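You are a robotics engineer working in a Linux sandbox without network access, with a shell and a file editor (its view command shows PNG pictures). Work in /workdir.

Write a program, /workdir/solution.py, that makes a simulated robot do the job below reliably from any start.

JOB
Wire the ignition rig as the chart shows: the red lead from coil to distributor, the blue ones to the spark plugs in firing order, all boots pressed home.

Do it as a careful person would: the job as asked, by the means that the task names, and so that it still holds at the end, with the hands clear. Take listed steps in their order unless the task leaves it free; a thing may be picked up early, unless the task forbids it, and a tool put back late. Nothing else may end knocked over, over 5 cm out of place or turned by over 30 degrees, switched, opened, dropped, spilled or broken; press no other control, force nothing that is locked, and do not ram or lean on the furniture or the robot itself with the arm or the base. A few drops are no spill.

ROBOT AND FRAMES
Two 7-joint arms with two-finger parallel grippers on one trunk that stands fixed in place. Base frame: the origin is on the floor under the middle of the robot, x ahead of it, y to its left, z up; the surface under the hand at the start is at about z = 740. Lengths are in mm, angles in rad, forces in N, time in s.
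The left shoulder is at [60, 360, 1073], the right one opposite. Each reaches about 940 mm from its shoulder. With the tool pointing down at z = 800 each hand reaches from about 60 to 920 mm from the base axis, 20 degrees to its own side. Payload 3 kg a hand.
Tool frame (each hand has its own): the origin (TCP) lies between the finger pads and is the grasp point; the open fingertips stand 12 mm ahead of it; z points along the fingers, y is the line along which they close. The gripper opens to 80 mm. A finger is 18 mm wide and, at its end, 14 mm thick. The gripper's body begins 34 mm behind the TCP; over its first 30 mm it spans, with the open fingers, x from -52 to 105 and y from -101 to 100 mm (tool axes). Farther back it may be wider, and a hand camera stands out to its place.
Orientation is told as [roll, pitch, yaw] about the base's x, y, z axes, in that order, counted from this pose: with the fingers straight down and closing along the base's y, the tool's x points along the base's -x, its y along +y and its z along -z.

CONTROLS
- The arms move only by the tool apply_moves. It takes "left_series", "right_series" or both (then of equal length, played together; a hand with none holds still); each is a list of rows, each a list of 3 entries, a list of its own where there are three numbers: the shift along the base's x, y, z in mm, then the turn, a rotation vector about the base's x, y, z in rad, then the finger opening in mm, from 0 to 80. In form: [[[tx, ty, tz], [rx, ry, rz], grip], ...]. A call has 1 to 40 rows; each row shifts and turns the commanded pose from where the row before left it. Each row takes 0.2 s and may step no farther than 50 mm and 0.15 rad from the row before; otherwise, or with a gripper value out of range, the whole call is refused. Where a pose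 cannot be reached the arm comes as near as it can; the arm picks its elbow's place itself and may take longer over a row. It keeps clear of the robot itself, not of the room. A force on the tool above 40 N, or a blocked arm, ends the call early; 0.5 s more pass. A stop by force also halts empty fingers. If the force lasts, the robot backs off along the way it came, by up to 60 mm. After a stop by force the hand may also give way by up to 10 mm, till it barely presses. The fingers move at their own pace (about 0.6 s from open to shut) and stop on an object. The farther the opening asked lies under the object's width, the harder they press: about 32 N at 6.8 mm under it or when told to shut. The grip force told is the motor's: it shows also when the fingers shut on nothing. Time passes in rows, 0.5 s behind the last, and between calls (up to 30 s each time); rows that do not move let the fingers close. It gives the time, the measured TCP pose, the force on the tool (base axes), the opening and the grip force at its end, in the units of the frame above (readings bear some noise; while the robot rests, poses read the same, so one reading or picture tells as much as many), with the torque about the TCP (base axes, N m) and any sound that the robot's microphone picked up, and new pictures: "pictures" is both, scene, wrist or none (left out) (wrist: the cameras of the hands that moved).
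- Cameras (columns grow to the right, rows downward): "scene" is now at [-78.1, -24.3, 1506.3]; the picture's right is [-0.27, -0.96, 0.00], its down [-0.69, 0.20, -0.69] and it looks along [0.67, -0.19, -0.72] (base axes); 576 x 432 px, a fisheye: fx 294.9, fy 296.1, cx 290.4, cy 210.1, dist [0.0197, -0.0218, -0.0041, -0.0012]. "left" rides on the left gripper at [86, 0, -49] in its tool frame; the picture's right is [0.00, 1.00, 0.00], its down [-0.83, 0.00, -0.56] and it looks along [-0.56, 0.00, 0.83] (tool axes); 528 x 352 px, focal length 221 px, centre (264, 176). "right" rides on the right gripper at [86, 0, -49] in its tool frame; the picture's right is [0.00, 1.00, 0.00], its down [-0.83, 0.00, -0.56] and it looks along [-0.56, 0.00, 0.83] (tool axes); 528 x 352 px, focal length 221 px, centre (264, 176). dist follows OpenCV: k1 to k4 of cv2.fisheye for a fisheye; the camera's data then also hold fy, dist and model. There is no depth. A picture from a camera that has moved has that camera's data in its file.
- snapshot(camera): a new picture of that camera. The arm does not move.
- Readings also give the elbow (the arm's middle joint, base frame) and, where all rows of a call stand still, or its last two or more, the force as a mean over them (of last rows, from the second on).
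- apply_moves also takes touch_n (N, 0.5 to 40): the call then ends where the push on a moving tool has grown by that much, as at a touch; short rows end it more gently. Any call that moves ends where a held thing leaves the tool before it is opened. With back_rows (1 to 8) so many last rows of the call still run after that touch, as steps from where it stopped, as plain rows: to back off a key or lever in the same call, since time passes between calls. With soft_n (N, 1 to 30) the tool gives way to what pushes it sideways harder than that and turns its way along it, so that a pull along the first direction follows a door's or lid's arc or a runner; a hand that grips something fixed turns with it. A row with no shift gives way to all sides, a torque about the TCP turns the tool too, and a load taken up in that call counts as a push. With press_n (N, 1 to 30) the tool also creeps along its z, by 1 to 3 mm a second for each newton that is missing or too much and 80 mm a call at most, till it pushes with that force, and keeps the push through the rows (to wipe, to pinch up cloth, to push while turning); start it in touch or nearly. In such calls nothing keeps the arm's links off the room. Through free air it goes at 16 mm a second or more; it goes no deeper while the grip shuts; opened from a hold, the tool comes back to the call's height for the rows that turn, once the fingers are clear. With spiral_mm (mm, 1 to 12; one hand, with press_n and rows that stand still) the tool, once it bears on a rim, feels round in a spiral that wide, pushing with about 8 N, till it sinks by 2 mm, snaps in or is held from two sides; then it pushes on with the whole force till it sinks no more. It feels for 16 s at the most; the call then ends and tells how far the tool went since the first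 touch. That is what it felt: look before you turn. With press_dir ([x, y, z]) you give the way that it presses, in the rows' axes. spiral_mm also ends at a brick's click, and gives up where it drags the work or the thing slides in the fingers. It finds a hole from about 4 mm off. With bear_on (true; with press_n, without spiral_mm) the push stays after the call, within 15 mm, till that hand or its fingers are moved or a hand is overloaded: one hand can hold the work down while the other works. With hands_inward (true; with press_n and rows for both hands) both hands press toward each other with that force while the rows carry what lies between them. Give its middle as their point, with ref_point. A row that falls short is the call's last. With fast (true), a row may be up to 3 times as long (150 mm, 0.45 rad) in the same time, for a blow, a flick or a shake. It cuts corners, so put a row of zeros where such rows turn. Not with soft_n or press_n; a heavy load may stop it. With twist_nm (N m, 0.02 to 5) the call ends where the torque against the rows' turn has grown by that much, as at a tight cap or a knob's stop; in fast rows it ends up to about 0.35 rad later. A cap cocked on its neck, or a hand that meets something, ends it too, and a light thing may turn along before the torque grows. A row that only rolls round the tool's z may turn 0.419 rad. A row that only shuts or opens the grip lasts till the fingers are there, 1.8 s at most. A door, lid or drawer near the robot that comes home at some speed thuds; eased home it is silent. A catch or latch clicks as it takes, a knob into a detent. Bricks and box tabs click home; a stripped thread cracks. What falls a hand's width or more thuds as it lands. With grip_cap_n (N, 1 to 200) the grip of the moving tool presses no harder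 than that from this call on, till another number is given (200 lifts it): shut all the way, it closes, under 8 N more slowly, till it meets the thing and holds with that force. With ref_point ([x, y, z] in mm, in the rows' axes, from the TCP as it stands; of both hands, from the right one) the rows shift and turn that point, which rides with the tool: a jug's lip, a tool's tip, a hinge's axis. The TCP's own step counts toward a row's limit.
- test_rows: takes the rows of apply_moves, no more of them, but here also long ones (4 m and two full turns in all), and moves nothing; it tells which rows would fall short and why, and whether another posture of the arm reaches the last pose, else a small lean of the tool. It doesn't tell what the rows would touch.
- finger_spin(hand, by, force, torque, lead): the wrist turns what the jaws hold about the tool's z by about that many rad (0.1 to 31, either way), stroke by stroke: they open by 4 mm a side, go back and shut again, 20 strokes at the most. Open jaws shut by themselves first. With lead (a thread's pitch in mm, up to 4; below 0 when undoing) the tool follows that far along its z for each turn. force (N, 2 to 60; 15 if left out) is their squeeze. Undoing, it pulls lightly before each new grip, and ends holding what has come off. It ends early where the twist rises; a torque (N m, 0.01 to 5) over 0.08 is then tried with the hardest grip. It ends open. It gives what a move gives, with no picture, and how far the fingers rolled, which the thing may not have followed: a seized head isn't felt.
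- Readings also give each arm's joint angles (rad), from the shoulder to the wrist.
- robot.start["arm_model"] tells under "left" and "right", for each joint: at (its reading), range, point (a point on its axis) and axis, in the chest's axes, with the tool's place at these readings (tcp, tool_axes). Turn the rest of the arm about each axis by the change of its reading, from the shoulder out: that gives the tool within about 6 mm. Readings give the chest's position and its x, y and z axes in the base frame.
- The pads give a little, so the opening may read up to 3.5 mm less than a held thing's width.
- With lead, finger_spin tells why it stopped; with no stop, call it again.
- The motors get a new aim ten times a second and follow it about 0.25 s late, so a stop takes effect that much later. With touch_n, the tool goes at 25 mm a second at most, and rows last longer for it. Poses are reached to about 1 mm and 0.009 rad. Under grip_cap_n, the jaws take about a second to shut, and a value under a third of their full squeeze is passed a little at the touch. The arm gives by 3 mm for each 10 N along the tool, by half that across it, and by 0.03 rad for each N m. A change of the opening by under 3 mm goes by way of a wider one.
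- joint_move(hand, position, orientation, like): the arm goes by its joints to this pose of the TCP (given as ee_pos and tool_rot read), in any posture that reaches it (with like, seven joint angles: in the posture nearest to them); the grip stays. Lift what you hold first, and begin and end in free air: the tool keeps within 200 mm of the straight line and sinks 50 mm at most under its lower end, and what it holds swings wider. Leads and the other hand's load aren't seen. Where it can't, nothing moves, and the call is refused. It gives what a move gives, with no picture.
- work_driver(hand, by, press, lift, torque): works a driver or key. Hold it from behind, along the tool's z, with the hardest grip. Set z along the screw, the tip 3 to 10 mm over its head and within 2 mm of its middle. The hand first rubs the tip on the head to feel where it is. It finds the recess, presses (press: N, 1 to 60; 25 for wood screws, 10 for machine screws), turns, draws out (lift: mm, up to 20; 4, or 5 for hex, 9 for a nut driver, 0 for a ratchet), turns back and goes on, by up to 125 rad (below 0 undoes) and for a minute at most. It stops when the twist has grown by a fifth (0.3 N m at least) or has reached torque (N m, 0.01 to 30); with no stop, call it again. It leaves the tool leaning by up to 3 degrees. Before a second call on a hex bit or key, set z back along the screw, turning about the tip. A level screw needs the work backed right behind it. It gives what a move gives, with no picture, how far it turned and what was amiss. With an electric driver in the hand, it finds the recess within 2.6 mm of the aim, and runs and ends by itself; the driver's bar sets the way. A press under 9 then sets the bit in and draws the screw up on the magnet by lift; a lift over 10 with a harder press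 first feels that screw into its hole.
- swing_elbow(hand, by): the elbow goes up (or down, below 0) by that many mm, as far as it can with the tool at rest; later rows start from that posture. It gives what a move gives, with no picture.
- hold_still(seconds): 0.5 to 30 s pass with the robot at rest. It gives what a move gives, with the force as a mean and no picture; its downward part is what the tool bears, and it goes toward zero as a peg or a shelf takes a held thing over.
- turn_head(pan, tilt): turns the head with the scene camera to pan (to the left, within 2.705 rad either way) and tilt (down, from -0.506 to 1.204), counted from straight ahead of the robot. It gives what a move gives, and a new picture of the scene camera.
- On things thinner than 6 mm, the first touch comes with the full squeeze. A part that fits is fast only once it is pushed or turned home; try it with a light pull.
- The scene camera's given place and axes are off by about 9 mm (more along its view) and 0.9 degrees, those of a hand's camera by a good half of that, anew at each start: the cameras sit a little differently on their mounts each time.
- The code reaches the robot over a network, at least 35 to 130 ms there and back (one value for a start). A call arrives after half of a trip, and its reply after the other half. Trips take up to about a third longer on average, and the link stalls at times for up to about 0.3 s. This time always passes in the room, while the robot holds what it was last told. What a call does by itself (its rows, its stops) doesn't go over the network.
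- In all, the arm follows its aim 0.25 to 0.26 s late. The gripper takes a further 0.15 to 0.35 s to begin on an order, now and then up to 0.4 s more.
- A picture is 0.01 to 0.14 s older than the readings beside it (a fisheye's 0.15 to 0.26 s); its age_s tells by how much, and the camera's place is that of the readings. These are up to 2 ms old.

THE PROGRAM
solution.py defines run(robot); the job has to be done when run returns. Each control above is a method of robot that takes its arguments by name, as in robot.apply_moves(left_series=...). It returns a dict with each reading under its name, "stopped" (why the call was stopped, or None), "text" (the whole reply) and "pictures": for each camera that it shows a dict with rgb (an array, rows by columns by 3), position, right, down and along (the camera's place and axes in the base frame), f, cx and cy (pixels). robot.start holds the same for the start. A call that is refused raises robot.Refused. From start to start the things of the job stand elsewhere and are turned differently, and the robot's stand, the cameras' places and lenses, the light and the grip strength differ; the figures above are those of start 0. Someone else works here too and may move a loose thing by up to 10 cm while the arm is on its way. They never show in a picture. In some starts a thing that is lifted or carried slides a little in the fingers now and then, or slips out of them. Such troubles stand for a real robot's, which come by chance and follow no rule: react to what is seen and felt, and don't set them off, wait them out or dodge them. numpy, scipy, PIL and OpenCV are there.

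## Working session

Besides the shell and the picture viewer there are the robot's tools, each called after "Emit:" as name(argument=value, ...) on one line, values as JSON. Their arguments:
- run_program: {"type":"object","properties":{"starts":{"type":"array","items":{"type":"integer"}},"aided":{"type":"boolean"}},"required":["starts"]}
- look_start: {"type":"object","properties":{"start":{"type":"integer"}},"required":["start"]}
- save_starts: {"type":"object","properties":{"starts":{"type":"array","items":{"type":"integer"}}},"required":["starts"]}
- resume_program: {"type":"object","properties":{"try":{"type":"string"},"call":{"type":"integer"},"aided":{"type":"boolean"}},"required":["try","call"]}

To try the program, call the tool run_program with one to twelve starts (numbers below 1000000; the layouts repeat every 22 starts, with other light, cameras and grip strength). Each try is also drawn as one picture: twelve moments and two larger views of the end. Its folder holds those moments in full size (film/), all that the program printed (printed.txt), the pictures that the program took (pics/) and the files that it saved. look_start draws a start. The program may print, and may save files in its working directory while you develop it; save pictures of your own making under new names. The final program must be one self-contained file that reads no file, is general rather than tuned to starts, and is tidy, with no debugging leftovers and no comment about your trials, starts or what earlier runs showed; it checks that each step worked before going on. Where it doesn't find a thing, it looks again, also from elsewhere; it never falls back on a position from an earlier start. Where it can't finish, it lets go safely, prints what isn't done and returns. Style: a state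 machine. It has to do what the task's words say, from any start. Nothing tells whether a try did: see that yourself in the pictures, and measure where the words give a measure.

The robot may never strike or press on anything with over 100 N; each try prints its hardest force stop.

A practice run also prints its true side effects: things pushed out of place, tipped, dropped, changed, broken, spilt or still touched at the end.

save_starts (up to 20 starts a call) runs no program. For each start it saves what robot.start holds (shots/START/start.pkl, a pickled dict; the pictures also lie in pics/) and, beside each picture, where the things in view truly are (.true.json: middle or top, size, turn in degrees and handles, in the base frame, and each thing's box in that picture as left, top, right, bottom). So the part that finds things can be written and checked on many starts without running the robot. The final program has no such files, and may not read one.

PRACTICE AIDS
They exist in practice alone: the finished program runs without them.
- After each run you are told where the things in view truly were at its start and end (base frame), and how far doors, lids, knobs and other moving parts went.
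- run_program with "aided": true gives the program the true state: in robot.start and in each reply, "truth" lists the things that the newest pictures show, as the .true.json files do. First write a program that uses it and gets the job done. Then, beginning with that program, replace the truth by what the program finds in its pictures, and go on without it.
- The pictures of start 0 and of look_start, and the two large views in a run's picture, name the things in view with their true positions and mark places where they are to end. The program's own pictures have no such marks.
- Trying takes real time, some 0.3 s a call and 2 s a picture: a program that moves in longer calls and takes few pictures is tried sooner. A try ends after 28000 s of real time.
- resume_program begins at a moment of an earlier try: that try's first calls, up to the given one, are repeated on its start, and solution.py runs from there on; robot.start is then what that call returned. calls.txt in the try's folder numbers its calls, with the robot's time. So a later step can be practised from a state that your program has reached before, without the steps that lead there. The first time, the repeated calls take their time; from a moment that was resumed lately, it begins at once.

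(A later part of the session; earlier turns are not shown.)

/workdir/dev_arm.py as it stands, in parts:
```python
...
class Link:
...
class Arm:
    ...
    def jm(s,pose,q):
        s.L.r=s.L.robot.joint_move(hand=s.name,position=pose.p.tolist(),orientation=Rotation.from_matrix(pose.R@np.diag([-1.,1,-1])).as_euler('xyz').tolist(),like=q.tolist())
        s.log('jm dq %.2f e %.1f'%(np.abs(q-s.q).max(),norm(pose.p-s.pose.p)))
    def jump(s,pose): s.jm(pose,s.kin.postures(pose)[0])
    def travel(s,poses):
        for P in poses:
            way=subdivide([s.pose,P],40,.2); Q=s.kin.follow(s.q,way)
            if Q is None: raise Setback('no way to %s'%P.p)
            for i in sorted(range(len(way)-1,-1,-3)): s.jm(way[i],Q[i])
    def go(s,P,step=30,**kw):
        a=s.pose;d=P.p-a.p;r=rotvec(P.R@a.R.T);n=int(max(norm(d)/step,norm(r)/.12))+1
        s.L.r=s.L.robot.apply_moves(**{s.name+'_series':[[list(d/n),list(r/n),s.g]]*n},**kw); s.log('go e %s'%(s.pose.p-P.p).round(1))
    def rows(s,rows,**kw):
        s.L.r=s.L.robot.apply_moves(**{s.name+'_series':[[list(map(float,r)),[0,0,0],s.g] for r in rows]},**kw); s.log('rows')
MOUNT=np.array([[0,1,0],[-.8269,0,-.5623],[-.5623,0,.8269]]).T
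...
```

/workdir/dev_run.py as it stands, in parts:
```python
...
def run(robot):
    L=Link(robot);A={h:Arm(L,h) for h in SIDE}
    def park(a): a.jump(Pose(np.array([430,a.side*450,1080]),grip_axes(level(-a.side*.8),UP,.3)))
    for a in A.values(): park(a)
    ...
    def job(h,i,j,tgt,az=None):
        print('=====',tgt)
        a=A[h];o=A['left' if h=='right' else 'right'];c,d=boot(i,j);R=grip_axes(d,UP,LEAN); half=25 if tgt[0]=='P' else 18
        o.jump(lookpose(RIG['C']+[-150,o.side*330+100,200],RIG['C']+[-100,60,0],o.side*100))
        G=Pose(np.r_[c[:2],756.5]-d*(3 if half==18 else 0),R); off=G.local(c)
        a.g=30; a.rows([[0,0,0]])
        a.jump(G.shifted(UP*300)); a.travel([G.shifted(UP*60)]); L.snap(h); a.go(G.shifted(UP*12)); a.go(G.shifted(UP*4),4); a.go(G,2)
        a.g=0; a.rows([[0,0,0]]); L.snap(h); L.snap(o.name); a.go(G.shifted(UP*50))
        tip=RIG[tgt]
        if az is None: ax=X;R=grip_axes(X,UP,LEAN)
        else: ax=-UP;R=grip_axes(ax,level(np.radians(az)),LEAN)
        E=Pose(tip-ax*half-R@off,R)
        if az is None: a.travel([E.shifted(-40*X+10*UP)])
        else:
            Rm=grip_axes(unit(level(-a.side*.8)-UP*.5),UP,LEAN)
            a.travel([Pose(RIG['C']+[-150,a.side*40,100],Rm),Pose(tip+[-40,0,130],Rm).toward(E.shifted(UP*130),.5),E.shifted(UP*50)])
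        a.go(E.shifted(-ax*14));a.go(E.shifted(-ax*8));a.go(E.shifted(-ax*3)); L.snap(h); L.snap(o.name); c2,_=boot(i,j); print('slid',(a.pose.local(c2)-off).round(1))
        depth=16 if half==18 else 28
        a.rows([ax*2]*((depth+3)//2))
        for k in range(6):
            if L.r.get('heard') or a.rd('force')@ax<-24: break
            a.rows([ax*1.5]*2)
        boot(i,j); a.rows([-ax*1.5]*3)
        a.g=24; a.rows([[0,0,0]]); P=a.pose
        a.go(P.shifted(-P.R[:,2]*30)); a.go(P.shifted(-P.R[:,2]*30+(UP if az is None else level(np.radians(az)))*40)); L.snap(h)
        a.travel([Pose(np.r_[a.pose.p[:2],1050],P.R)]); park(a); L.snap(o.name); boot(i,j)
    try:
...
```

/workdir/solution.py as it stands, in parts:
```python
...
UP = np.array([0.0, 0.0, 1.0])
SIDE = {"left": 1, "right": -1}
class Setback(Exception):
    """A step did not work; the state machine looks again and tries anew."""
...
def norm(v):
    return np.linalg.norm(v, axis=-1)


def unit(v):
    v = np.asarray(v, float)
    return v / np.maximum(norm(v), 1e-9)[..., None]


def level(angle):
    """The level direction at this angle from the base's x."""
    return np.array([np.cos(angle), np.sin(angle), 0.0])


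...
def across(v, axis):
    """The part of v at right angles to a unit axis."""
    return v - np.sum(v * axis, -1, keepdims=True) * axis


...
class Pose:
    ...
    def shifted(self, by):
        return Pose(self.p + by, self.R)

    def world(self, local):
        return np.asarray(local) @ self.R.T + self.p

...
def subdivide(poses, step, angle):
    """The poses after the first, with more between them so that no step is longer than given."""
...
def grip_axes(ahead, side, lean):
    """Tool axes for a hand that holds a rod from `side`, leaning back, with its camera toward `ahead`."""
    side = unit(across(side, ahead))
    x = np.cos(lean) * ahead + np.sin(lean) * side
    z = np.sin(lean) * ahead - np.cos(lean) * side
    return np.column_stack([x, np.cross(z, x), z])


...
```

Emit:
run_program(starts=[2], aided=true)

```text
start 2: the program crashed; ended at 19 s after 7 calls; force stops 0; side effects: none; picture: runs/008_start2/film.png
truly, at the start (base frame, mm): blue ignition lead middle [332.0, 336.0, 744.0]; black tower boot middle [419.0, 231.0, 749.0], turned -127.0 degrees; orange plug boot middle [453.0, 288.0, 748.0], turned -127.0 degrees; blue ignition lead middle [391.0, 133.0, 744.0]; black tower boot middle [524.0, 101.0, 749.0], turned -90.0 degrees; orange plug boot middle [517.0, 167.0, 748.0], turned -90.0 degrees; blue ignition lead middle [327.0, 11.0, 744.0]; black tower boot middle [459.0, -22.0, 749.0], turned -90.0 degrees; orange plug boot middle [453.0, 44.0, 748.0], turned -90.0 degrees; blue ignition lead middle [386.0, -114.0, 744.0]; black tower boot middle [518.0, -149.0, 749.0], turned -91.0 degrees; orange plug boot middle [513.0, -83.0, 748.0], turned -91.0 degrees; red ignition lead middle [446.0, -316.0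, 744.0]; black tower boot middle [580.0, -308.0, 749.0], turned -72.0 degrees; black tower boot middle [560.0, -245.0, 749.0], turned -72.0 degrees; wiring chart middle [800.0, 78.0, 873.0], turned -87.0 degrees
truly, at the end (base frame, mm): blue ignition lead middle [332.0, 336.0, 744.0]; black tower boot middle [419.0, 231.0, 749.0], turned -127.0 degrees; orange plug boot middle [453.0, 288.0, 748.0], turned -127.0 degrees; blue ignition lead middle [391.0, 133.0, 744.0]; black tower boot middle [524.0, 101.0, 749.0], turned -90.0 degrees; orange plug boot middle [517.0, 167.0, 748.0], turned -90.0 degrees; blue ignition lead middle [327.0, 11.0, 744.0]; black tower boot middle [459.0, -22.0, 749.0], turned -90.0 degrees; orange plug boot middle [453.0, 44.0, 748.0], turned -90.0 degrees; blue ignition lead middle [386.0, -114.0, 744.0]; black tower boot middle [518.0, -149.0, 749.0], turned -91.0 degrees; orange plug boot middle [513.0, -83.0, 748.0], turned -91.0 degrees; red ignition lead middle [446.0, -316.0, 744.0]; black tower boot middle [580.0, -308.0, 749.0], turned -72.0 degrees; black tower boot middle [560.0, -245.0, 749.0], turned -72.0 degrees; ear defenders middle [800.0, 480.0, 781.0], turned -65.0 degrees
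3 l jm dq 0.01 e 0.4 [ 429.7  449.8 1080.1] F [ 0.2 -0.1  0.9] w 80.0 [-0.5 -0.6  0.1  2.7  0.4  1.   1.7]  
6 r jm dq 0.01 e 0.7 [ 429.9 -450.  1079.3] F [ 0.5 -0.9 -0.7] w 80.2 [-0.5 -0.6  0.1  2.7  0.4  1.   1.7]  
===== K
   truth black tower boot [560.0, -245.0, 749.0] -72.0 90
10 l jm dq 0.00 e 0.4 [461.5 312.3 978.5] F [0.  0.7 0.4] w 80.0 [-0.4  0.2 -0.1  2.5  1.4  1.8  0.4]  
11 r rows [ 429.9 -450.1 1080.1] F [ 0.  -0.2 -0.1] w 30.8 [-0.5 -0.6  0.1  2.7  0.4  1.   1.7]  
19 r jm dq 0.01 e 0.5 [ 557.3 -245.9 1056. ] F [-1.  -0.2  0.4] w 30.8 [ 0.6 -0.3 -0.4  2.7 -0.1 -0.  -3.2]  
Traceback (most recent call last):
  File "solution.py", line 246, in run
    job('right',4,1,'K');job('right',4,0,'C',-90)
    ~~~^^^^^^^^^^^^^^^^^
  File "solution.py", line 225, in job
    a.jump(G.shifted(UP*300)); a.travel([G.shifted(UP*60)]); L.snap(h); a.go(G.shifted(UP*12)); a.go(G.shifted(UP*4),4); a.go(G,2)
                               ~~~~~~~~^^^^^^^^^^^^^^^^^^^^
  File "solution.py", line 194, in travel
    if Q is None: raise Setback('no way to %s'%P.p)
                  ^^^^^^^^^^^^^^^^^^^^^^^^^^^^^^^^^
<run_path>.Setback: no way to [ 557.14683045 -245.92705098  816.5       ]
```

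```bash
cd /workdir; d=$(ls -d runs/*/ | tail -1); cut -c1-170 $d/printed.txt | tr -s ' ' | head -75
```

```text
3 l jm dq 0.01 e 0.4 [ 429.7 449.8 1080.1] F [ 0.2 -0.1 0.9] w 80.0 [-0.5 -0.6 0.1 2.7 0.4 1. 1.7] 
6 r jm dq 0.01 e 0.7 [ 429.9 -450. 1079.3] F [ 0.5 -0.9 -0.7] w 80.2 [-0.5 -0.6 0.1 2.7 0.4 1. 1.7] 
===== K
 truth black tower boot [560.0, -245.0, 749.0] -72.0 90
10 l jm dq 0.00 e 0.4 [461.5 312.3 978.5] F [0. 0.7 0.4] w 80.0 [-0.4 0.2 -0.1 2.5 1.4 1.8 0.4] 
11 r rows [ 429.9 -450.1 1080.1] F [ 0. -0.2 -0.1] w 30.8 [-0.5 -0.6 0.1 2.7 0.4 1. 1.7] 
19 r jm dq 0.01 e 0.5 [ 557.3 -245.9 1056. ] F [-1. -0.2 0.4] w 30.8 [ 0.6 -0.3 -0.4 2.7 -0.1 -0. -3.2] 
Traceback (most recent call last):
 File "solution.py", line 246, in run
 job('right',4,1,'K');job('right',4,0,'C',-90)
 ~~~^^^^^^^^^^^^^^^^^
 File "solution.py", line 225, in job
 a.jump(G.shifted(UP*300)); a.travel([G.shifted(UP*60)]); L.snap(h); a.go(G.shifted(UP*12)); a.go(G.shifted(UP*4),4); a.go(G,2)
 ~~~~~~~~^^^^^^^^^^^^^^^^^^^^
 File "solution.py", line 194, in travel
 if Q is None: raise Setback('no way to %s'%P.p)
 ^^^^^^^^^^^^^^^^^^^^^^^^^^^^^^^^^
<run_path>.Setback: no way to [ 557.14683045 -245.92705098 816.5 ]
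```

```bash
cd /workdir; cat > src/20_kin.py <<'E'
# ---------------------------------------------------------------- arm postures

def angle_about(axis, a, b):
    """The turn about the axis that brings a toward b."""
    a, b = across(a, axis), across(b, axis)
    return np.arctan2(np.cross(a, b) @ axis, np.sum(a * b, -1))


def angles_about_two(outer, inner, a, b, branch):
    """Turns about two crossing axes, the inner one first, that bring a to b, and where there are such."""
    cos = outer @ inner
    s = (b @ outer - cos * (a @ inner)) / (1 - cos ** 2)
    t = (a @ inner - cos * (b @ outer)) / (1 - cos ** 2)
    rest = (1 - s ** 2 - t ** 2 - 2 * s * t * cos) / (1 - cos ** 2)
    between = np.outer(s, outer) + np.outer(t, inner) + np.outer(branch * np.sqrt(np.abs(rest)), np.cross(outer, inner))
    return angle_about(outer, between, b), angle_about(inner, a, between), rest >= 0


class Kinematics:
    """One arm's joints, worked out for many postures at once."""

    EASY = np.array([0.2, 0.3, 0.0, 1.9, 0.4, 1.1, -1.6])
    WEIGHT = np.array([0.15, 0.1, 0.5, 0.05, 0.12, 0.25, 0.08])

    def __init__(self, model, chest):
        self.at = np.array(model["at"])
        self.low, self.high = np.array(model["range"]).T
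        self.points = chest.world(model["point"])
        self.axes = unit(np.array(model["axis"]) @ chest.R.T)
        self.tool = Pose(chest.world(model["tcp"]), chest.R @ np.array(model["tool_axes"]).T)
        self.skew = [np.cross(np.eye(3), axis) for axis in self.axes]

    def spin(self, joint, by):
        K, by = self.skew[joint], by[:, None, None]
        return np.eye(3) + np.sin(by) * K + (1 - np.cos(by)) * (K @ K)

    def forward(self, q):
        """TCP, tool axes and joint points for each row of joint angles."""
        R, t, points = np.tile(np.eye(3), (len(q), 1, 1)), np.zeros((len(q), 3)), []
        for joint, point in enumerate(self.points):
            points.append(R @ point + t)
            R = R @ self.spin(joint, q[:, joint] - self.at[joint])
            t = points[-1] - R @ point
        return R @ self.tool.p + t, R @ self.tool.R, np.stack(points, 1)

    def postures(self, pose):
        """All postures that reach the pose: in closed form, for each of many angles of the last joint."""
        last, wrist_branch, shoulder_branch = (a.ravel() for a in np.meshgrid(
            np.arange(self.low[6] + 0.11, self.high[6] - 0.1, 0.025) - self.at[6], (1, -1), (1, -1)))
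        shoulder, elbow, wrist, flange = self.points[[0, 3, 4, 6]]
        axes, moved = self.axes, pose.R @ self.tool.R.T
        R = moved @ self.spin(6, -last)
        span = shoulder - (pose.p + moved @ (flange - self.tool.p) + R @ (wrist - flange))
        upper, fore = norm(shoulder - elbow), norm(wrist - elbow)
        cos = (upper ** 2 + fore ** 2 - norm(span) ** 2) / (2 * upper * fore)
        bent = angle_about(axes[3], wrist - elbow, shoulder - elbow)
        q4 = bent - np.sign(bent) * np.arccos(np.clip(cos, -1, 1))
        seen_from_forearm = unit(elbow + self.spin(3, -q4) @ (shoulder - elbow) - wrist)
        seen_from_hand = unit(np.einsum("nji,nj->ni", R, span))
        q5, q6, wrist_ok = angles_about_two(axes[4], axes[5], seen_from_hand, seen_from_forearm, wrist_branch)
        R = R @ self.spin(5, -q6) @ self.spin(4, -q5) @ self.spin(3, -q4)
        q1, q2, shoulder_ok = angles_about_two(axes[0], axes[1], axes[2], R @ axes[2], shoulder_branch)
        q3 = angle_about(axes[2], axes[3], self.spin(1, -q2) @ self.spin(0, -q1) @ R @ axes[3])
        q = self.low + (np.column_stack([q1, q2, q3, q4, q5, q6, last]) + self.at - self.low) % (2 * np.pi)
        inside = np.minimum(q - self.low, self.high - q).min(1) > 0.1
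        return q[(np.abs(cos) < 1) & wrist_ok & shoulder_ok & inside & (q[:, 3] > 0.6) & (np.abs(q[:, 2]) < 1.9)]

    def strain(self, q):
        """How awkward postures are."""
        near_limit = np.maximum(0.5 - np.minimum(q - self.low, self.high - q), 0)
        return (self.WEIGHT * (q - self.EASY) ** 2 + 5 * near_limit ** 2).sum(-1)

    def chain(self, poses, start=None):
        """The easiest postures that lead without a jump through closely spaced poses, or None."""
        layers = [] if start is None else [np.array([start])]
        cost, links = np.zeros(1), []
        for pose in poses:
            q = self.postures(pose)
            if len(q) and layers:
                step = np.abs(q[:, None] - layers[-1])
                total = cost + np.where(step.max(2) < 0.7, 6 * (step ** 2).sum(2), np.inf)
                keep = np.isfinite(total.min(1))
                q, cost = q[keep], total.min(1)[keep]
                links.append(total.argmin(1)[keep])
            if not len(q):
                return None
            cost = cost + self.strain(q)
            layers.append(q)
        picks = [int(cost.argmin())]
        for link in reversed(links):
            picks.insert(0, link[picks[0]])
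        return np.array([layer[i] for layer, i in zip(layers, picks)])[-len(poses):]

    def stray(self, q_from, q_to, poses):
        """How far the hand leaves a line of poses when the joints move evenly between two postures."""
        p, R, _ = self.forward(np.linspace(q_from, q_to, 4 * len(poses)))
        marks = np.array([[0, 0, 0], [0, 50, 0], [50, 0, 0]])
        line = np.array([pose.world(marks) for pose in poses])
        line = np.concatenate(np.linspace(line[:-1], line[1:], 9))
        way = p[:, None] + marks @ R.transpose(0, 2, 1)
        apart = norm(way[:, None] - line).max(2)
        return max(apart.min(0).max(), apart.min(1).max())


E
python3 - <<'E'
s=open('dev_arm.py').read()
a=s.index('    def jump');b=s.index('    def go')
s=s[:a]+'''    def jump(s,pose):
        a=s.pose; z=max(a.p[2],pose.p[2]); s.travel([pose])
    def travel(s,poses,tol=15):
        way=[s.pose]*3+subdivide([s.pose]+poses,35,.2); Q=s.kin.chain(way,s.q)
        if Q is None: raise Setback('no way to %s'%poses[-1].p)
        way=[s.pose]+way;Q=np.vstack([s.q,Q]);i=0
        while i<len(way)-1:
            j=len(way)-1
            while j>i+1 and s.kin.stray(Q[i],Q[j],way[i:j+1])>tol: j-=1
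            s.jm(way[j],Q[j]); i=j
'''+s[b:]
open('dev_arm.py','w').write(s)
s=open('dev_run.py').read()
s=s.replace("a.jump(G.shifted(UP*300))","a.jump(Pose(G.p+UP*300,grip_axes(d,UP,.2)))").replace("level(-a.side*.8)","level(-a.side*1.2)").replace("a.pose.p[:2],1050],P.R)","a.pose.p[:2],1050],grip_axes(np.cross(P.R[:,1],-UP),UP,.3))")
open('dev_run.py','w').write(s)
E
cat src/10* src/20* dev_arm.py dev_run.py > solution.py; python3 - <<'E'
from solution import *
class Rb: start=pickle.load(open('shots/2/start.pkl','rb'))
L=Link(Rb)
for h in SIDE:
    a=Arm(L,h);t=time.time();Q=a.kin.postures(a.pose);print(len(Q),np.abs(Q-a.q).max(1).min(),time.time()-t)
    p,R,_=a.kin.forward(Q);print(norm(p-a.pose.p).max(),np.abs(R-a.pose.R).max())
    way=subdivide([a.pose,Pose(np.array([430,a.side*450,1080]),grip_axes(level(-a.side*1.2),UP,.3)),Pose(np.array([557,a.side*245,1050]),grip_axes(level(-a.side*.3),UP,.2)),Pose(np.array([557,a.side*245,756]),grip_axes(level(-a.side*.3),UP,.72))],35,.2)
    t=time.time();print(a.kin.chain(way,a.q)[::3].round(1),time.time()-t)
    R=grip_axes(X,UP,.7);print(np.cross(R[:,1],-UP))
E
```

```text
118 0.03276835471798789 0.0032494068145751953
0.00902576656086385 2.0499999964229687e-07Traceback (most recent call last):
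  File "<stdin>", line 8, in <module>
TypeError: 'NoneType' object is not subscriptable
```

```bash
cd /workdir; sed -i 's/level(-a.side\*1.2)/level(a.side*1.2)/; s/level(-a.side\*.8)/level(a.side*.8)/; s/o.side\*100))/-o.side*70))/; s/np.cross(P.R\[:,1\],-UP)/np.cross(UP,P.R[:,1])/' dev_run.py; cat src/10* src/20* dev_arm.py dev_run.py > solution.py; python3 - <<'E'
from solution import *
class Rb: start=pickle.load(open('shots/2/start.pkl','rb'))
L=Link(Rb)
for h in SIDE:
    a=Arm(L,h)
    way=subdivide([a.pose,Pose(np.array([430,a.side*450,1080]),grip_axes(level(a.side*1.2),UP,.3)),Pose(np.array([557,a.side*245,1050]),grip_axes(level(-a.side*.3),UP,.2)),Pose(np.array([557,a.side*245,756]),grip_axes(level(-a.side*.3),UP,.72))],35,.2)
    t=time.time();print(a.kin.chain(way,a.q)[::4].round(1),time.time()-t)
    R=grip_axes(X,UP,.7);print(np.cross(UP,R[:,1]))
E
```

```text
Traceback (most recent call last):
  File "<stdin>", line 7, in <module>
TypeError: 'NoneType' object is not subscriptable
```

Emit:
run_program(starts=[2], aided=true)

```text
start 2: the program crashed; ended at 16 s after 8 calls; force stops 0; side effects: none; picture: runs/009_start2/film.png
truly, at the start (base frame, mm): blue ignition lead middle [332.0, 336.0, 744.0]; black tower boot middle [419.0, 231.0, 749.0], turned -127.0 degrees; orange plug boot middle [453.0, 288.0, 748.0], turned -127.0 degrees; blue ignition lead middle [391.0, 133.0, 744.0]; black tower boot middle [524.0, 101.0, 749.0], turned -90.0 degrees; orange plug boot middle [517.0, 167.0, 748.0], turned -90.0 degrees; blue ignition lead middle [327.0, 11.0, 744.0]; black tower boot middle [459.0, -22.0, 749.0], turned -90.0 degrees; orange plug boot middle [453.0, 44.0, 748.0], turned -90.0 degrees; blue ignition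 lead middle [386.0, -114.0, 744.0]; black tower boot middle [518.0, -149.0, 749.0], turned -91.0 degrees; orange plug boot middle [513.0, -83.0, 748.0], turned -91.0 degrees; red ignition lead middle [446.0, -316.0, 744.0]; black tower boot middle [580.0, -308.0, 749.0], turned -72.0 degrees; black tower boot middle [560.0, -245.0, 749.0], turned -72.0 degrees; wiring chart middle [800.0, 78.0, 873.0], turned -87.0 degrees
truly, at the end (base frame, mm): blue ignition lead middle [332.0, 336.0, 744.0]; black tower boot middle [419.0, 231.0, 749.0], turned -127.0 degrees; orange plug boot middle [453.0, 288.0, 748.0], turned -127.0 degrees; blue ignition lead middle [391.0, 133.0, 744.0]; black tower boot middle [524.0, 101.0, 749.0], turned -90.0 degrees; orange plug boot middle [517.0, 167.0, 748.0], turned -90.0 degrees; blue ignition lead middle [327.0, 11.0, 744.0]; black tower boot middle [459.0, -22.0, 749.0], turned -90.0 degrees; orange plug boot middle [453.0, 44.0, 748.0], turned -90.0 degrees; blue ignition lead middle [386.0, -114.0, 744.0]; black tower boot middle [518.0, -149.0, 749.0], turned -91.0 degrees; orange plug boot middle [513.0, -83.0, 748.0], turned -91.0 degrees; red ignition lead middle [446.0, -316.0, 744.0]; black tower boot middle [580.0, -308.0, 749.0], turned -72.0 degrees; black tower boot middle [560.0, -245.0, 749.0], turned -72.0 degrees; car battery middle [810.0, -450.0, 835.0], turned -96.0 degrees
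3 l jm dq 0.01 e 0.3 [ 455.9  404.6 1074.9] F [ 0.1 -0.1  0.9] w 80.0 [ 0.2 -0.5 -0.2  2.6 -0.4  1.1 -1.3]  
4 l jm dq 0.00 e 0.8 [ 429.3  450.4 1080. ] F [ 0.5  0.7 -0.1] w 80.0 [ 0.2 -0.6 -0.3  2.7 -0.5  1.  -1.7]  
8 r jm dq 0.02 e 0.2 [ 430.  -449.9 1080.2] F [-0.4  0.6 -0.3] w 80.2 [ 0.  -0.6 -0.1  2.7 -0.4  1.  -1.8]  
===== K
   truth black tower boot [560.0, -245.0, 749.0] -72.0 90
12 l jm dq 0.00 e 0.4 [ 488.6  277.2 1050.9] F [ 0.1  0.  -1.1] w 80.0 [ 0.2 -0.2 -0.2  2.4  0.5  1.2 -1.4]  
14 r rows [ 429.9 -449.9 1080.3] F [-0.5  0.6 -0.6] w 30.4 [ 0.  -0.6 -0.1  2.7 -0.4  1.  -1.8]  
16 r jm dq 0.04 e 0.5 [ 557.3 -246.  1056. ] F [0.2 0.4 0.4] w 30.4 [ 0.3 -0.2 -0.1  2.4 -0.   0.7 -3.2]  
Traceback (most recent call last):
  File "solution.py", line 278, in run
    job('right',4,1,'K');job('right',4,0,'C',-90)
    ~~~^^^^^^^^^^^^^^^^^
  File "solution.py", line 257, in job
    a.jump(Pose(G.p+UP*300,grip_axes(d,UP,.2))); a.travel([G.shifted(UP*60)]); L.snap(h); a.go(G.shifted(UP*12)); a.go(G.shifted(UP*4),4); a.go(G,2)
                                                 ~~~~~~~~^^^^^^^^^^^^^^^^^^^^
  File "solution.py", line 222, in travel
    if Q is None: raise Setback('no way to %s'%poses[-1].p)
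                  ^^^^^^^^^^^^^^^^^^^^^^^^^^^^^^^^^^^^^^^^^
<run_path>.Setback: no way to [ 557.14683045 -245.92705098  816.5       ]
```

```bash
cd /workdir; d=$(ls -d runs/*/ | tail -1); cut -c1-170 $d/printed.txt | tr -s ' ' | head -60
```

```text
3 l jm dq 0.01 e 0.3 [ 455.9 404.6 1074.9] F [ 0.1 -0.1 0.9] w 80.0 [ 0.2 -0.5 -0.2 2.6 -0.4 1.1 -1.3] 
4 l jm dq 0.00 e 0.8 [ 429.3 450.4 1080. ] F [ 0.5 0.7 -0.1] w 80.0 [ 0.2 -0.6 -0.3 2.7 -0.5 1. -1.7] 
8 r jm dq 0.02 e 0.2 [ 430. -449.9 1080.2] F [-0.4 0.6 -0.3] w 80.2 [ 0. -0.6 -0.1 2.7 -0.4 1. -1.8] 
===== K
 truth black tower boot [560.0, -245.0, 749.0] -72.0 90
12 l jm dq 0.00 e 0.4 [ 488.6 277.2 1050.9] F [ 0.1 0. -1.1] w 80.0 [ 0.2 -0.2 -0.2 2.4 0.5 1.2 -1.4] 
14 r rows [ 429.9 -449.9 1080.3] F [-0.5 0.6 -0.6] w 30.4 [ 0. -0.6 -0.1 2.7 -0.4 1. -1.8] 
16 r jm dq 0.04 e 0.5 [ 557.3 -246. 1056. ] F [0.2 0.4 0.4] w 30.4 [ 0.3 -0.2 -0.1 2.4 -0. 0.7 -3.2] 
Traceback (most recent call last):
 File "solution.py", line 278, in run
 job('right',4,1,'K');job('right',4,0,'C',-90)
 ~~~^^^^^^^^^^^^^^^^^
 File "solution.py", line 257, in job
 a.jump(Pose(G.p+UP*300,grip_axes(d,UP,.2))); a.travel([G.shifted(UP*60)]); L.snap(h); a.go(G.shifted(UP*12)); a.go(G.shifted(UP*4),4); a.go(G,2)
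 ~~~~~~~~^^^^^^^^^^^^^^^^^^^^
 File "solution.py", line 222, in travel
 if Q is None: raise Setback('no way to %s'%poses[-1].p)
 ^^^^^^^^^^^^^^^^^^^^^^^^^^^^^^^^^^^^^^^^^
<run_path>.Setback: no way to [ 557.14683045 -245.92705098 816.5 ]
```

```bash
cd /workdir; python3 - <<'E'
from solution import *
class Rb: start=pickle.load(open('shots/2/start.pkl','rb'))
L=Link(Rb);a=Arm(L,'right')
way=subdivide([Pose(np.array([557,a.side*245,1050]),grip_axes(level(-a.side*.3),UP,.2)),Pose(np.array([557,a.side*245,756]),grip_axes(level(-a.side*.3),UP,.72))],35,.2)
for w in way:
    Q=a.kin.postures(w);print(len(Q),Q[a.kin.strain(Q).argmin()].round(2) if len(Q) else '')
for x in (400,450,500,550,600):
  print(x,[ ''.join('#' if len(a.kin.postures(Pose(np.array([x,y,756]),grip_axes(level(t),UP,.72)))) else '.' for t in (-1.5,-1,-.5,0,.5,1,1.5)) for y in (200,100,0,-100,-200,-300,-400,-500)])
E
```

```text
65 [ 0.39 -0.15 -0.17  2.47 -0.01  0.56 -3.21]
73 [ 0.39 -0.1  -0.17  2.54  0.02  0.38 -3.24]
90 [ 0.21 -0.02  0.02  2.59  0.12  0.2  -3.31]
113 [-0.28  0.08  0.49  2.63  0.    0.01 -3.24]
204 [ 0.1   0.2  -0.02  2.6  -0.68 -0.17 -2.66]
207 [ 0.18  0.32 -0.01  2.64 -0.2  -0.36 -3.06]
143 [ 0.84  0.44 -0.49  2.29  2.48  0.19  0.84]
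110 [ 1.04  0.59 -0.69  2.32  2.58  0.38  0.86]
85 [ 1.1   0.73 -0.73  2.32  2.71  0.52  0.84]
400 ['#######', '#######', '#######', '#######', '####.##', '###.###', '###.###', '##.####']
450 ['.######', '#######', '#######', '#######', '#######', '###.###', '###.###', '#######']
500 ['.######', '#######', '#######', '#######', '#######', '#######', '#######', '#######']
550 ['..#####', '#######', '#######', '#######', '#######', '#######', '#######', '#######']
600 ['..#####', '.######', '#######', '#######', '#######', '#######', '#######', '#######']
```

```bash
cd /workdir; cat > map.py <<'E'
from solution import *
import sys
class Rb: start=pickle.load(open('shots/2/start.pkl','rb'))
L=Link(Rb);a=Arm(L,sys.argv[1]);s=a.side
for cap in ([607,-109],[757,-209],[657,-9]):
  C=np.r_[cap,862]
  for tgt in ['T','P']:
    print(cap,tgt)
    for x in (-230,-150,-70):
      o=[]
      for y in ((150,50,-50,-150,-250) if s<0 else (450,350,250,150,50)):
        w=''
        for t in (-1,-.5,0,.5,1):
            G=Pose(np.array([C[0]+x,C[1]+y,756]),grip_axes(level(t),UP,.72))
            if tgt=='T':
                E=Pose(C+[23,23*s,0],grip_axes(-UP,level(s*1.62),.72));P=[G,G.shifted(UP*60),E.shifted([-120,s*40,100]),E.shifted(UP*70),E]
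            else:
                E=Pose(C+[-45,-120 if s<0 else 200,-70],grip_axes(X,UP,.72));P=[G,G.shifted(UP*60),E.shifted([-60,0,10]),E]
            Q=a.kin.chain(subdivide(P,50,.25))
            w+='.' if Q is None else ('+' if Q[0,4]>0 else '-')
        o.append(w)
      print('  ',x,*o, '' if Q is None else Q[[0,-1]].round(1).tolist())
E
OMP_NUM_THREADS=1 python3 map.py right > /tmp/r & OMP_NUM_THREADS=1 python3 map.py left; wait; cat /tmp/r
```

```text
[607, -109] T
   -230 --.++ -.-+- ---+- --+-- --+-- [[1.3, 0.6, -0.2, 2.0, -0.6, 1.0, -0.6], [0.4, 0.7, 0.3, 1.7, 1.2, 0.5, -2.0]]
   -150 ----- ---+- ---+- --+-- --+-- [[1.2, 0.7, -0.3, 1.8, -0.6, 1.0, -0.7], [0.4, 0.7, 0.3, 1.7, 1.2, 0.5, -2.0]]
   -70 ----- ---+- ---+- --+-- --+-- [[1.3, 0.9, -0.5, 1.7, -0.3, 0.9, -1.0], [0.5, 0.7, 0.1, 1.7, 1.3, 0.6, -2.1]]
[607, -109] P
   -230 --.-- -.--- ----- ----- ----- [[0.8, 0.7, 0.3, 2.0, -0.9, 1.2, -0.4], [0.2, 0.5, 0.3, 2.2, -2.1, 0.5, -0.7]]
   -150 ----- ----- ----- ----- ----- [[0.9, 0.7, 0.1, 1.8, -0.8, 1.1, -0.6], [0.3, 0.5, 0.2, 2.2, -2.1, 0.5, -0.7]]
   -70 ----- ----- ----- ----- ----- [[0.7, 0.8, 0.2, 1.6, -0.9, 1.2, -0.7], [0.3, 0.5, 0.2, 2.2, -2.1, 0.4, -0.7]]
[757, -209] T
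   -230 ..... ..... ..... ..... ..... 
   -150 ..... ..... ..... ..... ..... 
   -70 ..... ..... ..... ..... ..... 
[757, -209] P
   -230 ----- ----- ----- ----- ----- [[1.0, 1.1, -0.0, 1.2, -0.6, 1.3, -0.8], [0.6, 0.9, -0.2, 1.6, -1.4, 0.2, -1.3]]
   -150 ----- ----- ----- ----- ----- [[0.9, 1.3, -0.1, 0.7, -0.6, 1.4, -1.0], [0.6, 0.9, -0.2, 1.6, -1.4, 0.2, -1.3]]
   -70 ----- ----- ----- ----- ----. 
[657, -9] T
   -230 .---+ --.++ ---+- ---+- --++- [[1.1, 0.5, -0.2, 2.2, -0.8, 0.9, -0.6], [0.2, 0.7, 0.3, 1.7, 1.1, 0.7, -2.1]]
   -150 .---+ ----+ ---++ ---+- --++- [[1.2, 0.7, -0.4, 2.0, -0.6, 0.8, -0.8], [0.4, 0.7, 0.0, 1.7, 1.3, 0.8, -2.1]]
   -70 .---+ .--++ ---++ ---+- --++- [[1.2, 0.8, -0.5, 1.8, -0.5, 0.8, -1.0], [0.4, 0.7, 0.0, 1.7, 1.3, 0.8, -2.1]]
[657, -9] P
   -230 ++--- +-.-- ----- ----- ----- [[0.4, 0.6, 0.5, 2.2, -1.1, 1.2, -0.4], [-0.2, 0.6, 0.4, 2.1, -2.3, 0.4, -0.8]]
   -150 ++--- +---- ----- ----- ----- [[0.2, 0.8, 0.6, 2.0, -1.3, 1.2, -0.5], [-0.2, 0.6, 0.5, 2.1, -2.3, 0.4, -0.8]]
   -70 ++--- +---- +---- ----- ----- [[0.5, 0.8, 0.3, 1.8, -1.1, 1.1, -0.7], [-0.2, 0.6, 0.5, 2.2, -2.3, 0.4, -0.8]]
[607, -109] T
   -230 -++-- -++-- -+-.- ++-.- ++.-- [[-1.6, 0.9, 0.7, 2.7, -2.0, -0.1, -3.2], [-0.8, 1.0, 1.1, 2.1, 0.1, 0.4, -1.6]]
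   -150 +++-- +++-- ++--- ++--- +---- [[-1.2, 0.8, 0.6, 2.5, -1.9, -0.3, -3.0], [-0.8, 0.9, 1.1, 2.1, 0.2, 0.4, -1.7]]
   -70 +++-- +++-- ++--- ++--- +---. 
[607, -109] P
   -230 ----- ----- ---.- ---.- --.-- [[-1.6, 0.9, 0.8, 2.6, -2.5, -0.2, -2.6], [-1.1, 1.1, 1.1, 2.4, -2.5, 0.9, -1.3]]
   -150 ----- ----- ----- ----- ----+ [[1.0, 0.6, -1.1, 2.7, 1.9, 1.1, 0.5], [1.5, 1.0, -1.0, 2.3, 2.6, 0.3, 1.5]]
   -70 ----- ----- ----- ----+ ----+ [[0.8, 0.7, -0.9, 2.4, 1.9, 1.1, 0.6], [1.5, 1.0, -1.0, 2.3, 2.6, 0.3, 1.5]]
[757, -209] T
   -230 -++-- -+--- ++--- +---. +---. 
   -150 -++-- -+--- ++--- ++--. +---. 
   -70 -++-- -++-- -+--- ++--. ++--. 
[757, -209] P
   -230 ----+ ----+ ---++ ---++ --+++ [[-0.2, 0.4, -0.2, 2.4, 1.4, 0.8, 0.5], [0.6, 0.8, -0.5, 1.8, 2.5, 0.2, 1.1]]
   -150 ----+ ---++ ---++ ---++ --+++ [[-0.1, 0.6, -0.2, 2.1, 1.4, 0.8, 0.7], [0.6, 0.8, -0.5, 1.8, 2.5, 0.2, 1.1]]
   -70 ----+ ---++ ---++ ---++ --+++ [[-0.0, 0.7, -0.3, 1.9, 1.4, 0.9, 0.8], [0.6, 0.8, -0.5, 1.8, 2.4, 0.2, 1.1]]
[657, -9] T
   -230 --++- --+-- -++-- -+--- -+--- [[-1.4, 1.1, 0.9, 2.6, -2.3, 0.2, -2.6], [-0.3, 0.9, 0.8, 1.8, 0.5, 0.4, -1.8]]
   -150 --++- --+-- -++-- -+--- ++--- [[-0.7, 0.7, 0.5, 2.5, -1.1, -0.5, -3.5], [0.1, 0.7, 0.4, 1.8, 1.0, 0.6, -2.1]]
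   -70 --++- --++- -++-- -+--- ++--- [[-1.0, 1.0, 0.8, 2.3, -1.3, -0.1, -3.3], [0.1, 0.7, 0.4, 1.8, 1.0, 0.6, -2.1]]
[657, -9] P
   -230 ----- ----- ----- ----- ----- [[-1.3, 1.0, 0.9, 2.5, -2.6, 0.1, -2.3], [-0.6, 0.9, 1.0, 2.2, -2.3, 0.8, -1.2]]
   -150 ----- ----- ----- ----- ----- [[-1.1, 1.0, 0.8, 2.3, -2.5, -0.1, -2.2], [-0.5, 0.9, 0.9, 2.2, -2.2, 0.8, -1.1]]
   -70 ----- ----- ----- ----- ----- [[-0.8, 1.0, 0.7, 1.9, -2.5, -0.3, -2.0], [-0.4, 0.8, 0.8, 2.1, -2.2, 0.7, -1.0]]
```

```bash
cd /workdir; python3 - <<'E'
from solution import *
class Rb: start=pickle.load(open('shots/2/start.pkl','rb'))
L=Link(Rb);a=Arm(L,'right')
for z in (1050,900,756):
    Q=a.kin.postures(Pose(np.array([557,a.side*245,z]),grip_axes(level(.3),UP,.72)));Q=Q[np.lexsort((Q[:,6],Q[:,4]>0))];print(z);print(Q[::max(1,len(Q)//14)].round(1))
E
```

```text
1050
[[ 0.5 -0.2 -0.3  2.7 -0.  -0.1 -3.2]
 [ 0.6 -0.2 -0.4  2.7 -0.3 -0.  -3. ]
 [ 0.7 -0.3 -0.6  2.7 -0.6 -0.  -2.8]
 [ 0.8 -0.3 -0.7  2.6 -0.9 -0.  -2.6]
 [ 1.1 -0.3 -1.   2.6 -1.2  0.1 -2.3]
 [ 1.6 -1.3 -1.3  2.6 -1.8  1.  -2.2]
 [-1.8  0.6  1.9  2.6 -1.5  0.4 -2.2]
 [-1.1 -0.2  1.1  2.3 -2.2 -0.4 -1.1]
 [-0.8 -0.1  0.9  2.2 -2.4 -0.3 -0.9]
 [-0.4 -0.1  0.5  2.2 -2.6 -0.3 -0.7]
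 [ 0.4 -0.2 -0.1  2.7  0.3 -0.  -3.5]
 [ 0.5 -0.2 -0.3  2.7  0.  -0.1 -3.3]
 [ 1.5 -0.2 -1.2  2.2  2.6 -0.3  0.5]
 [ 1.6 -0.2 -1.2  2.2  2.3 -0.3  0.7]
 [ 1.7 -0.3 -1.2  2.3  2.1 -0.4  1. ]
 [-0.8 -0.5  1.1  2.6  1.5  0.4  2. ]]
900
[[ 1.6 -1.6 -1.7  2.6 -2.3  1.1 -2.2]
 [-1.5  1.4  1.4  2.6 -2.2  0.9 -2. ]
 [ 1.7 -1.1 -1.7  2.5 -2.2  0.7 -1.9]
 [-1.3  0.9  1.4  2.5 -2.2  0.5 -1.7]
 [ 1.9 -0.7 -1.9  2.5 -2.3  0.4 -1.5]
 [-1.2  0.5  1.2  2.4 -2.3  0.3 -1.3]
 [-1.   0.4  1.   2.4 -2.5  0.2 -1. ]
 [-0.7  0.3  0.8  2.3 -2.7  0.1 -0.7]
 [ 1.   0.2 -0.7  2.4  2.5  0.1  0.7]
 [ 1.4  0.4 -1.1  2.4  2.4  0.3  1. ]
 [-1.5 -0.6  1.9  2.5  2.2  0.4  1.3]
 [ 1.7  0.7 -1.4  2.5  2.2  0.5  1.5]
 [-1.3 -1.   1.7  2.5  2.2  0.7  1.6]
 [ 1.9  1.2 -1.4  2.6  2.2  0.9  1.8]
 [-1.2 -1.5  1.7  2.6  2.3  1.1  2. ]]
756
[[-1.4  1.6  1.1  2.4 -2.6  0.9 -2. ]
 [-1.3  1.5  1.1  2.4 -2.6  0.8 -1.9]
 [-1.2  1.3  1.1  2.4 -2.6  0.7 -1.7]
 [-1.1  1.2  1.   2.4 -2.6  0.6 -1.6]
 [-1.   1.1  1.   2.3 -2.7  0.6 -1.4]
 [-1.   1.   0.9  2.3 -2.7  0.5 -1.3]
 [-0.9  0.9  0.9  2.3 -2.8  0.5 -1.1]
 [ 1.1  0.7 -0.7  2.3  2.7  0.5  0.8]
 [ 1.2  0.8 -0.8  2.3  2.7  0.6  1. ]
 [ 1.3  0.9 -0.9  2.4  2.7  0.6  1.1]
 [ 1.5  1.  -1.   2.4  2.6  0.7  1.3]
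 [ 1.6  1.2 -1.   2.4  2.6  0.8  1.4]
 [ 1.6  1.3 -1.1  2.4  2.6  0.8  1.6]
 [ 1.7  1.5 -1.1  2.4  2.6  0.9  1.7]
 [ 1.8  1.6 -1.1  2.4  2.7  1.   1.9]]
```

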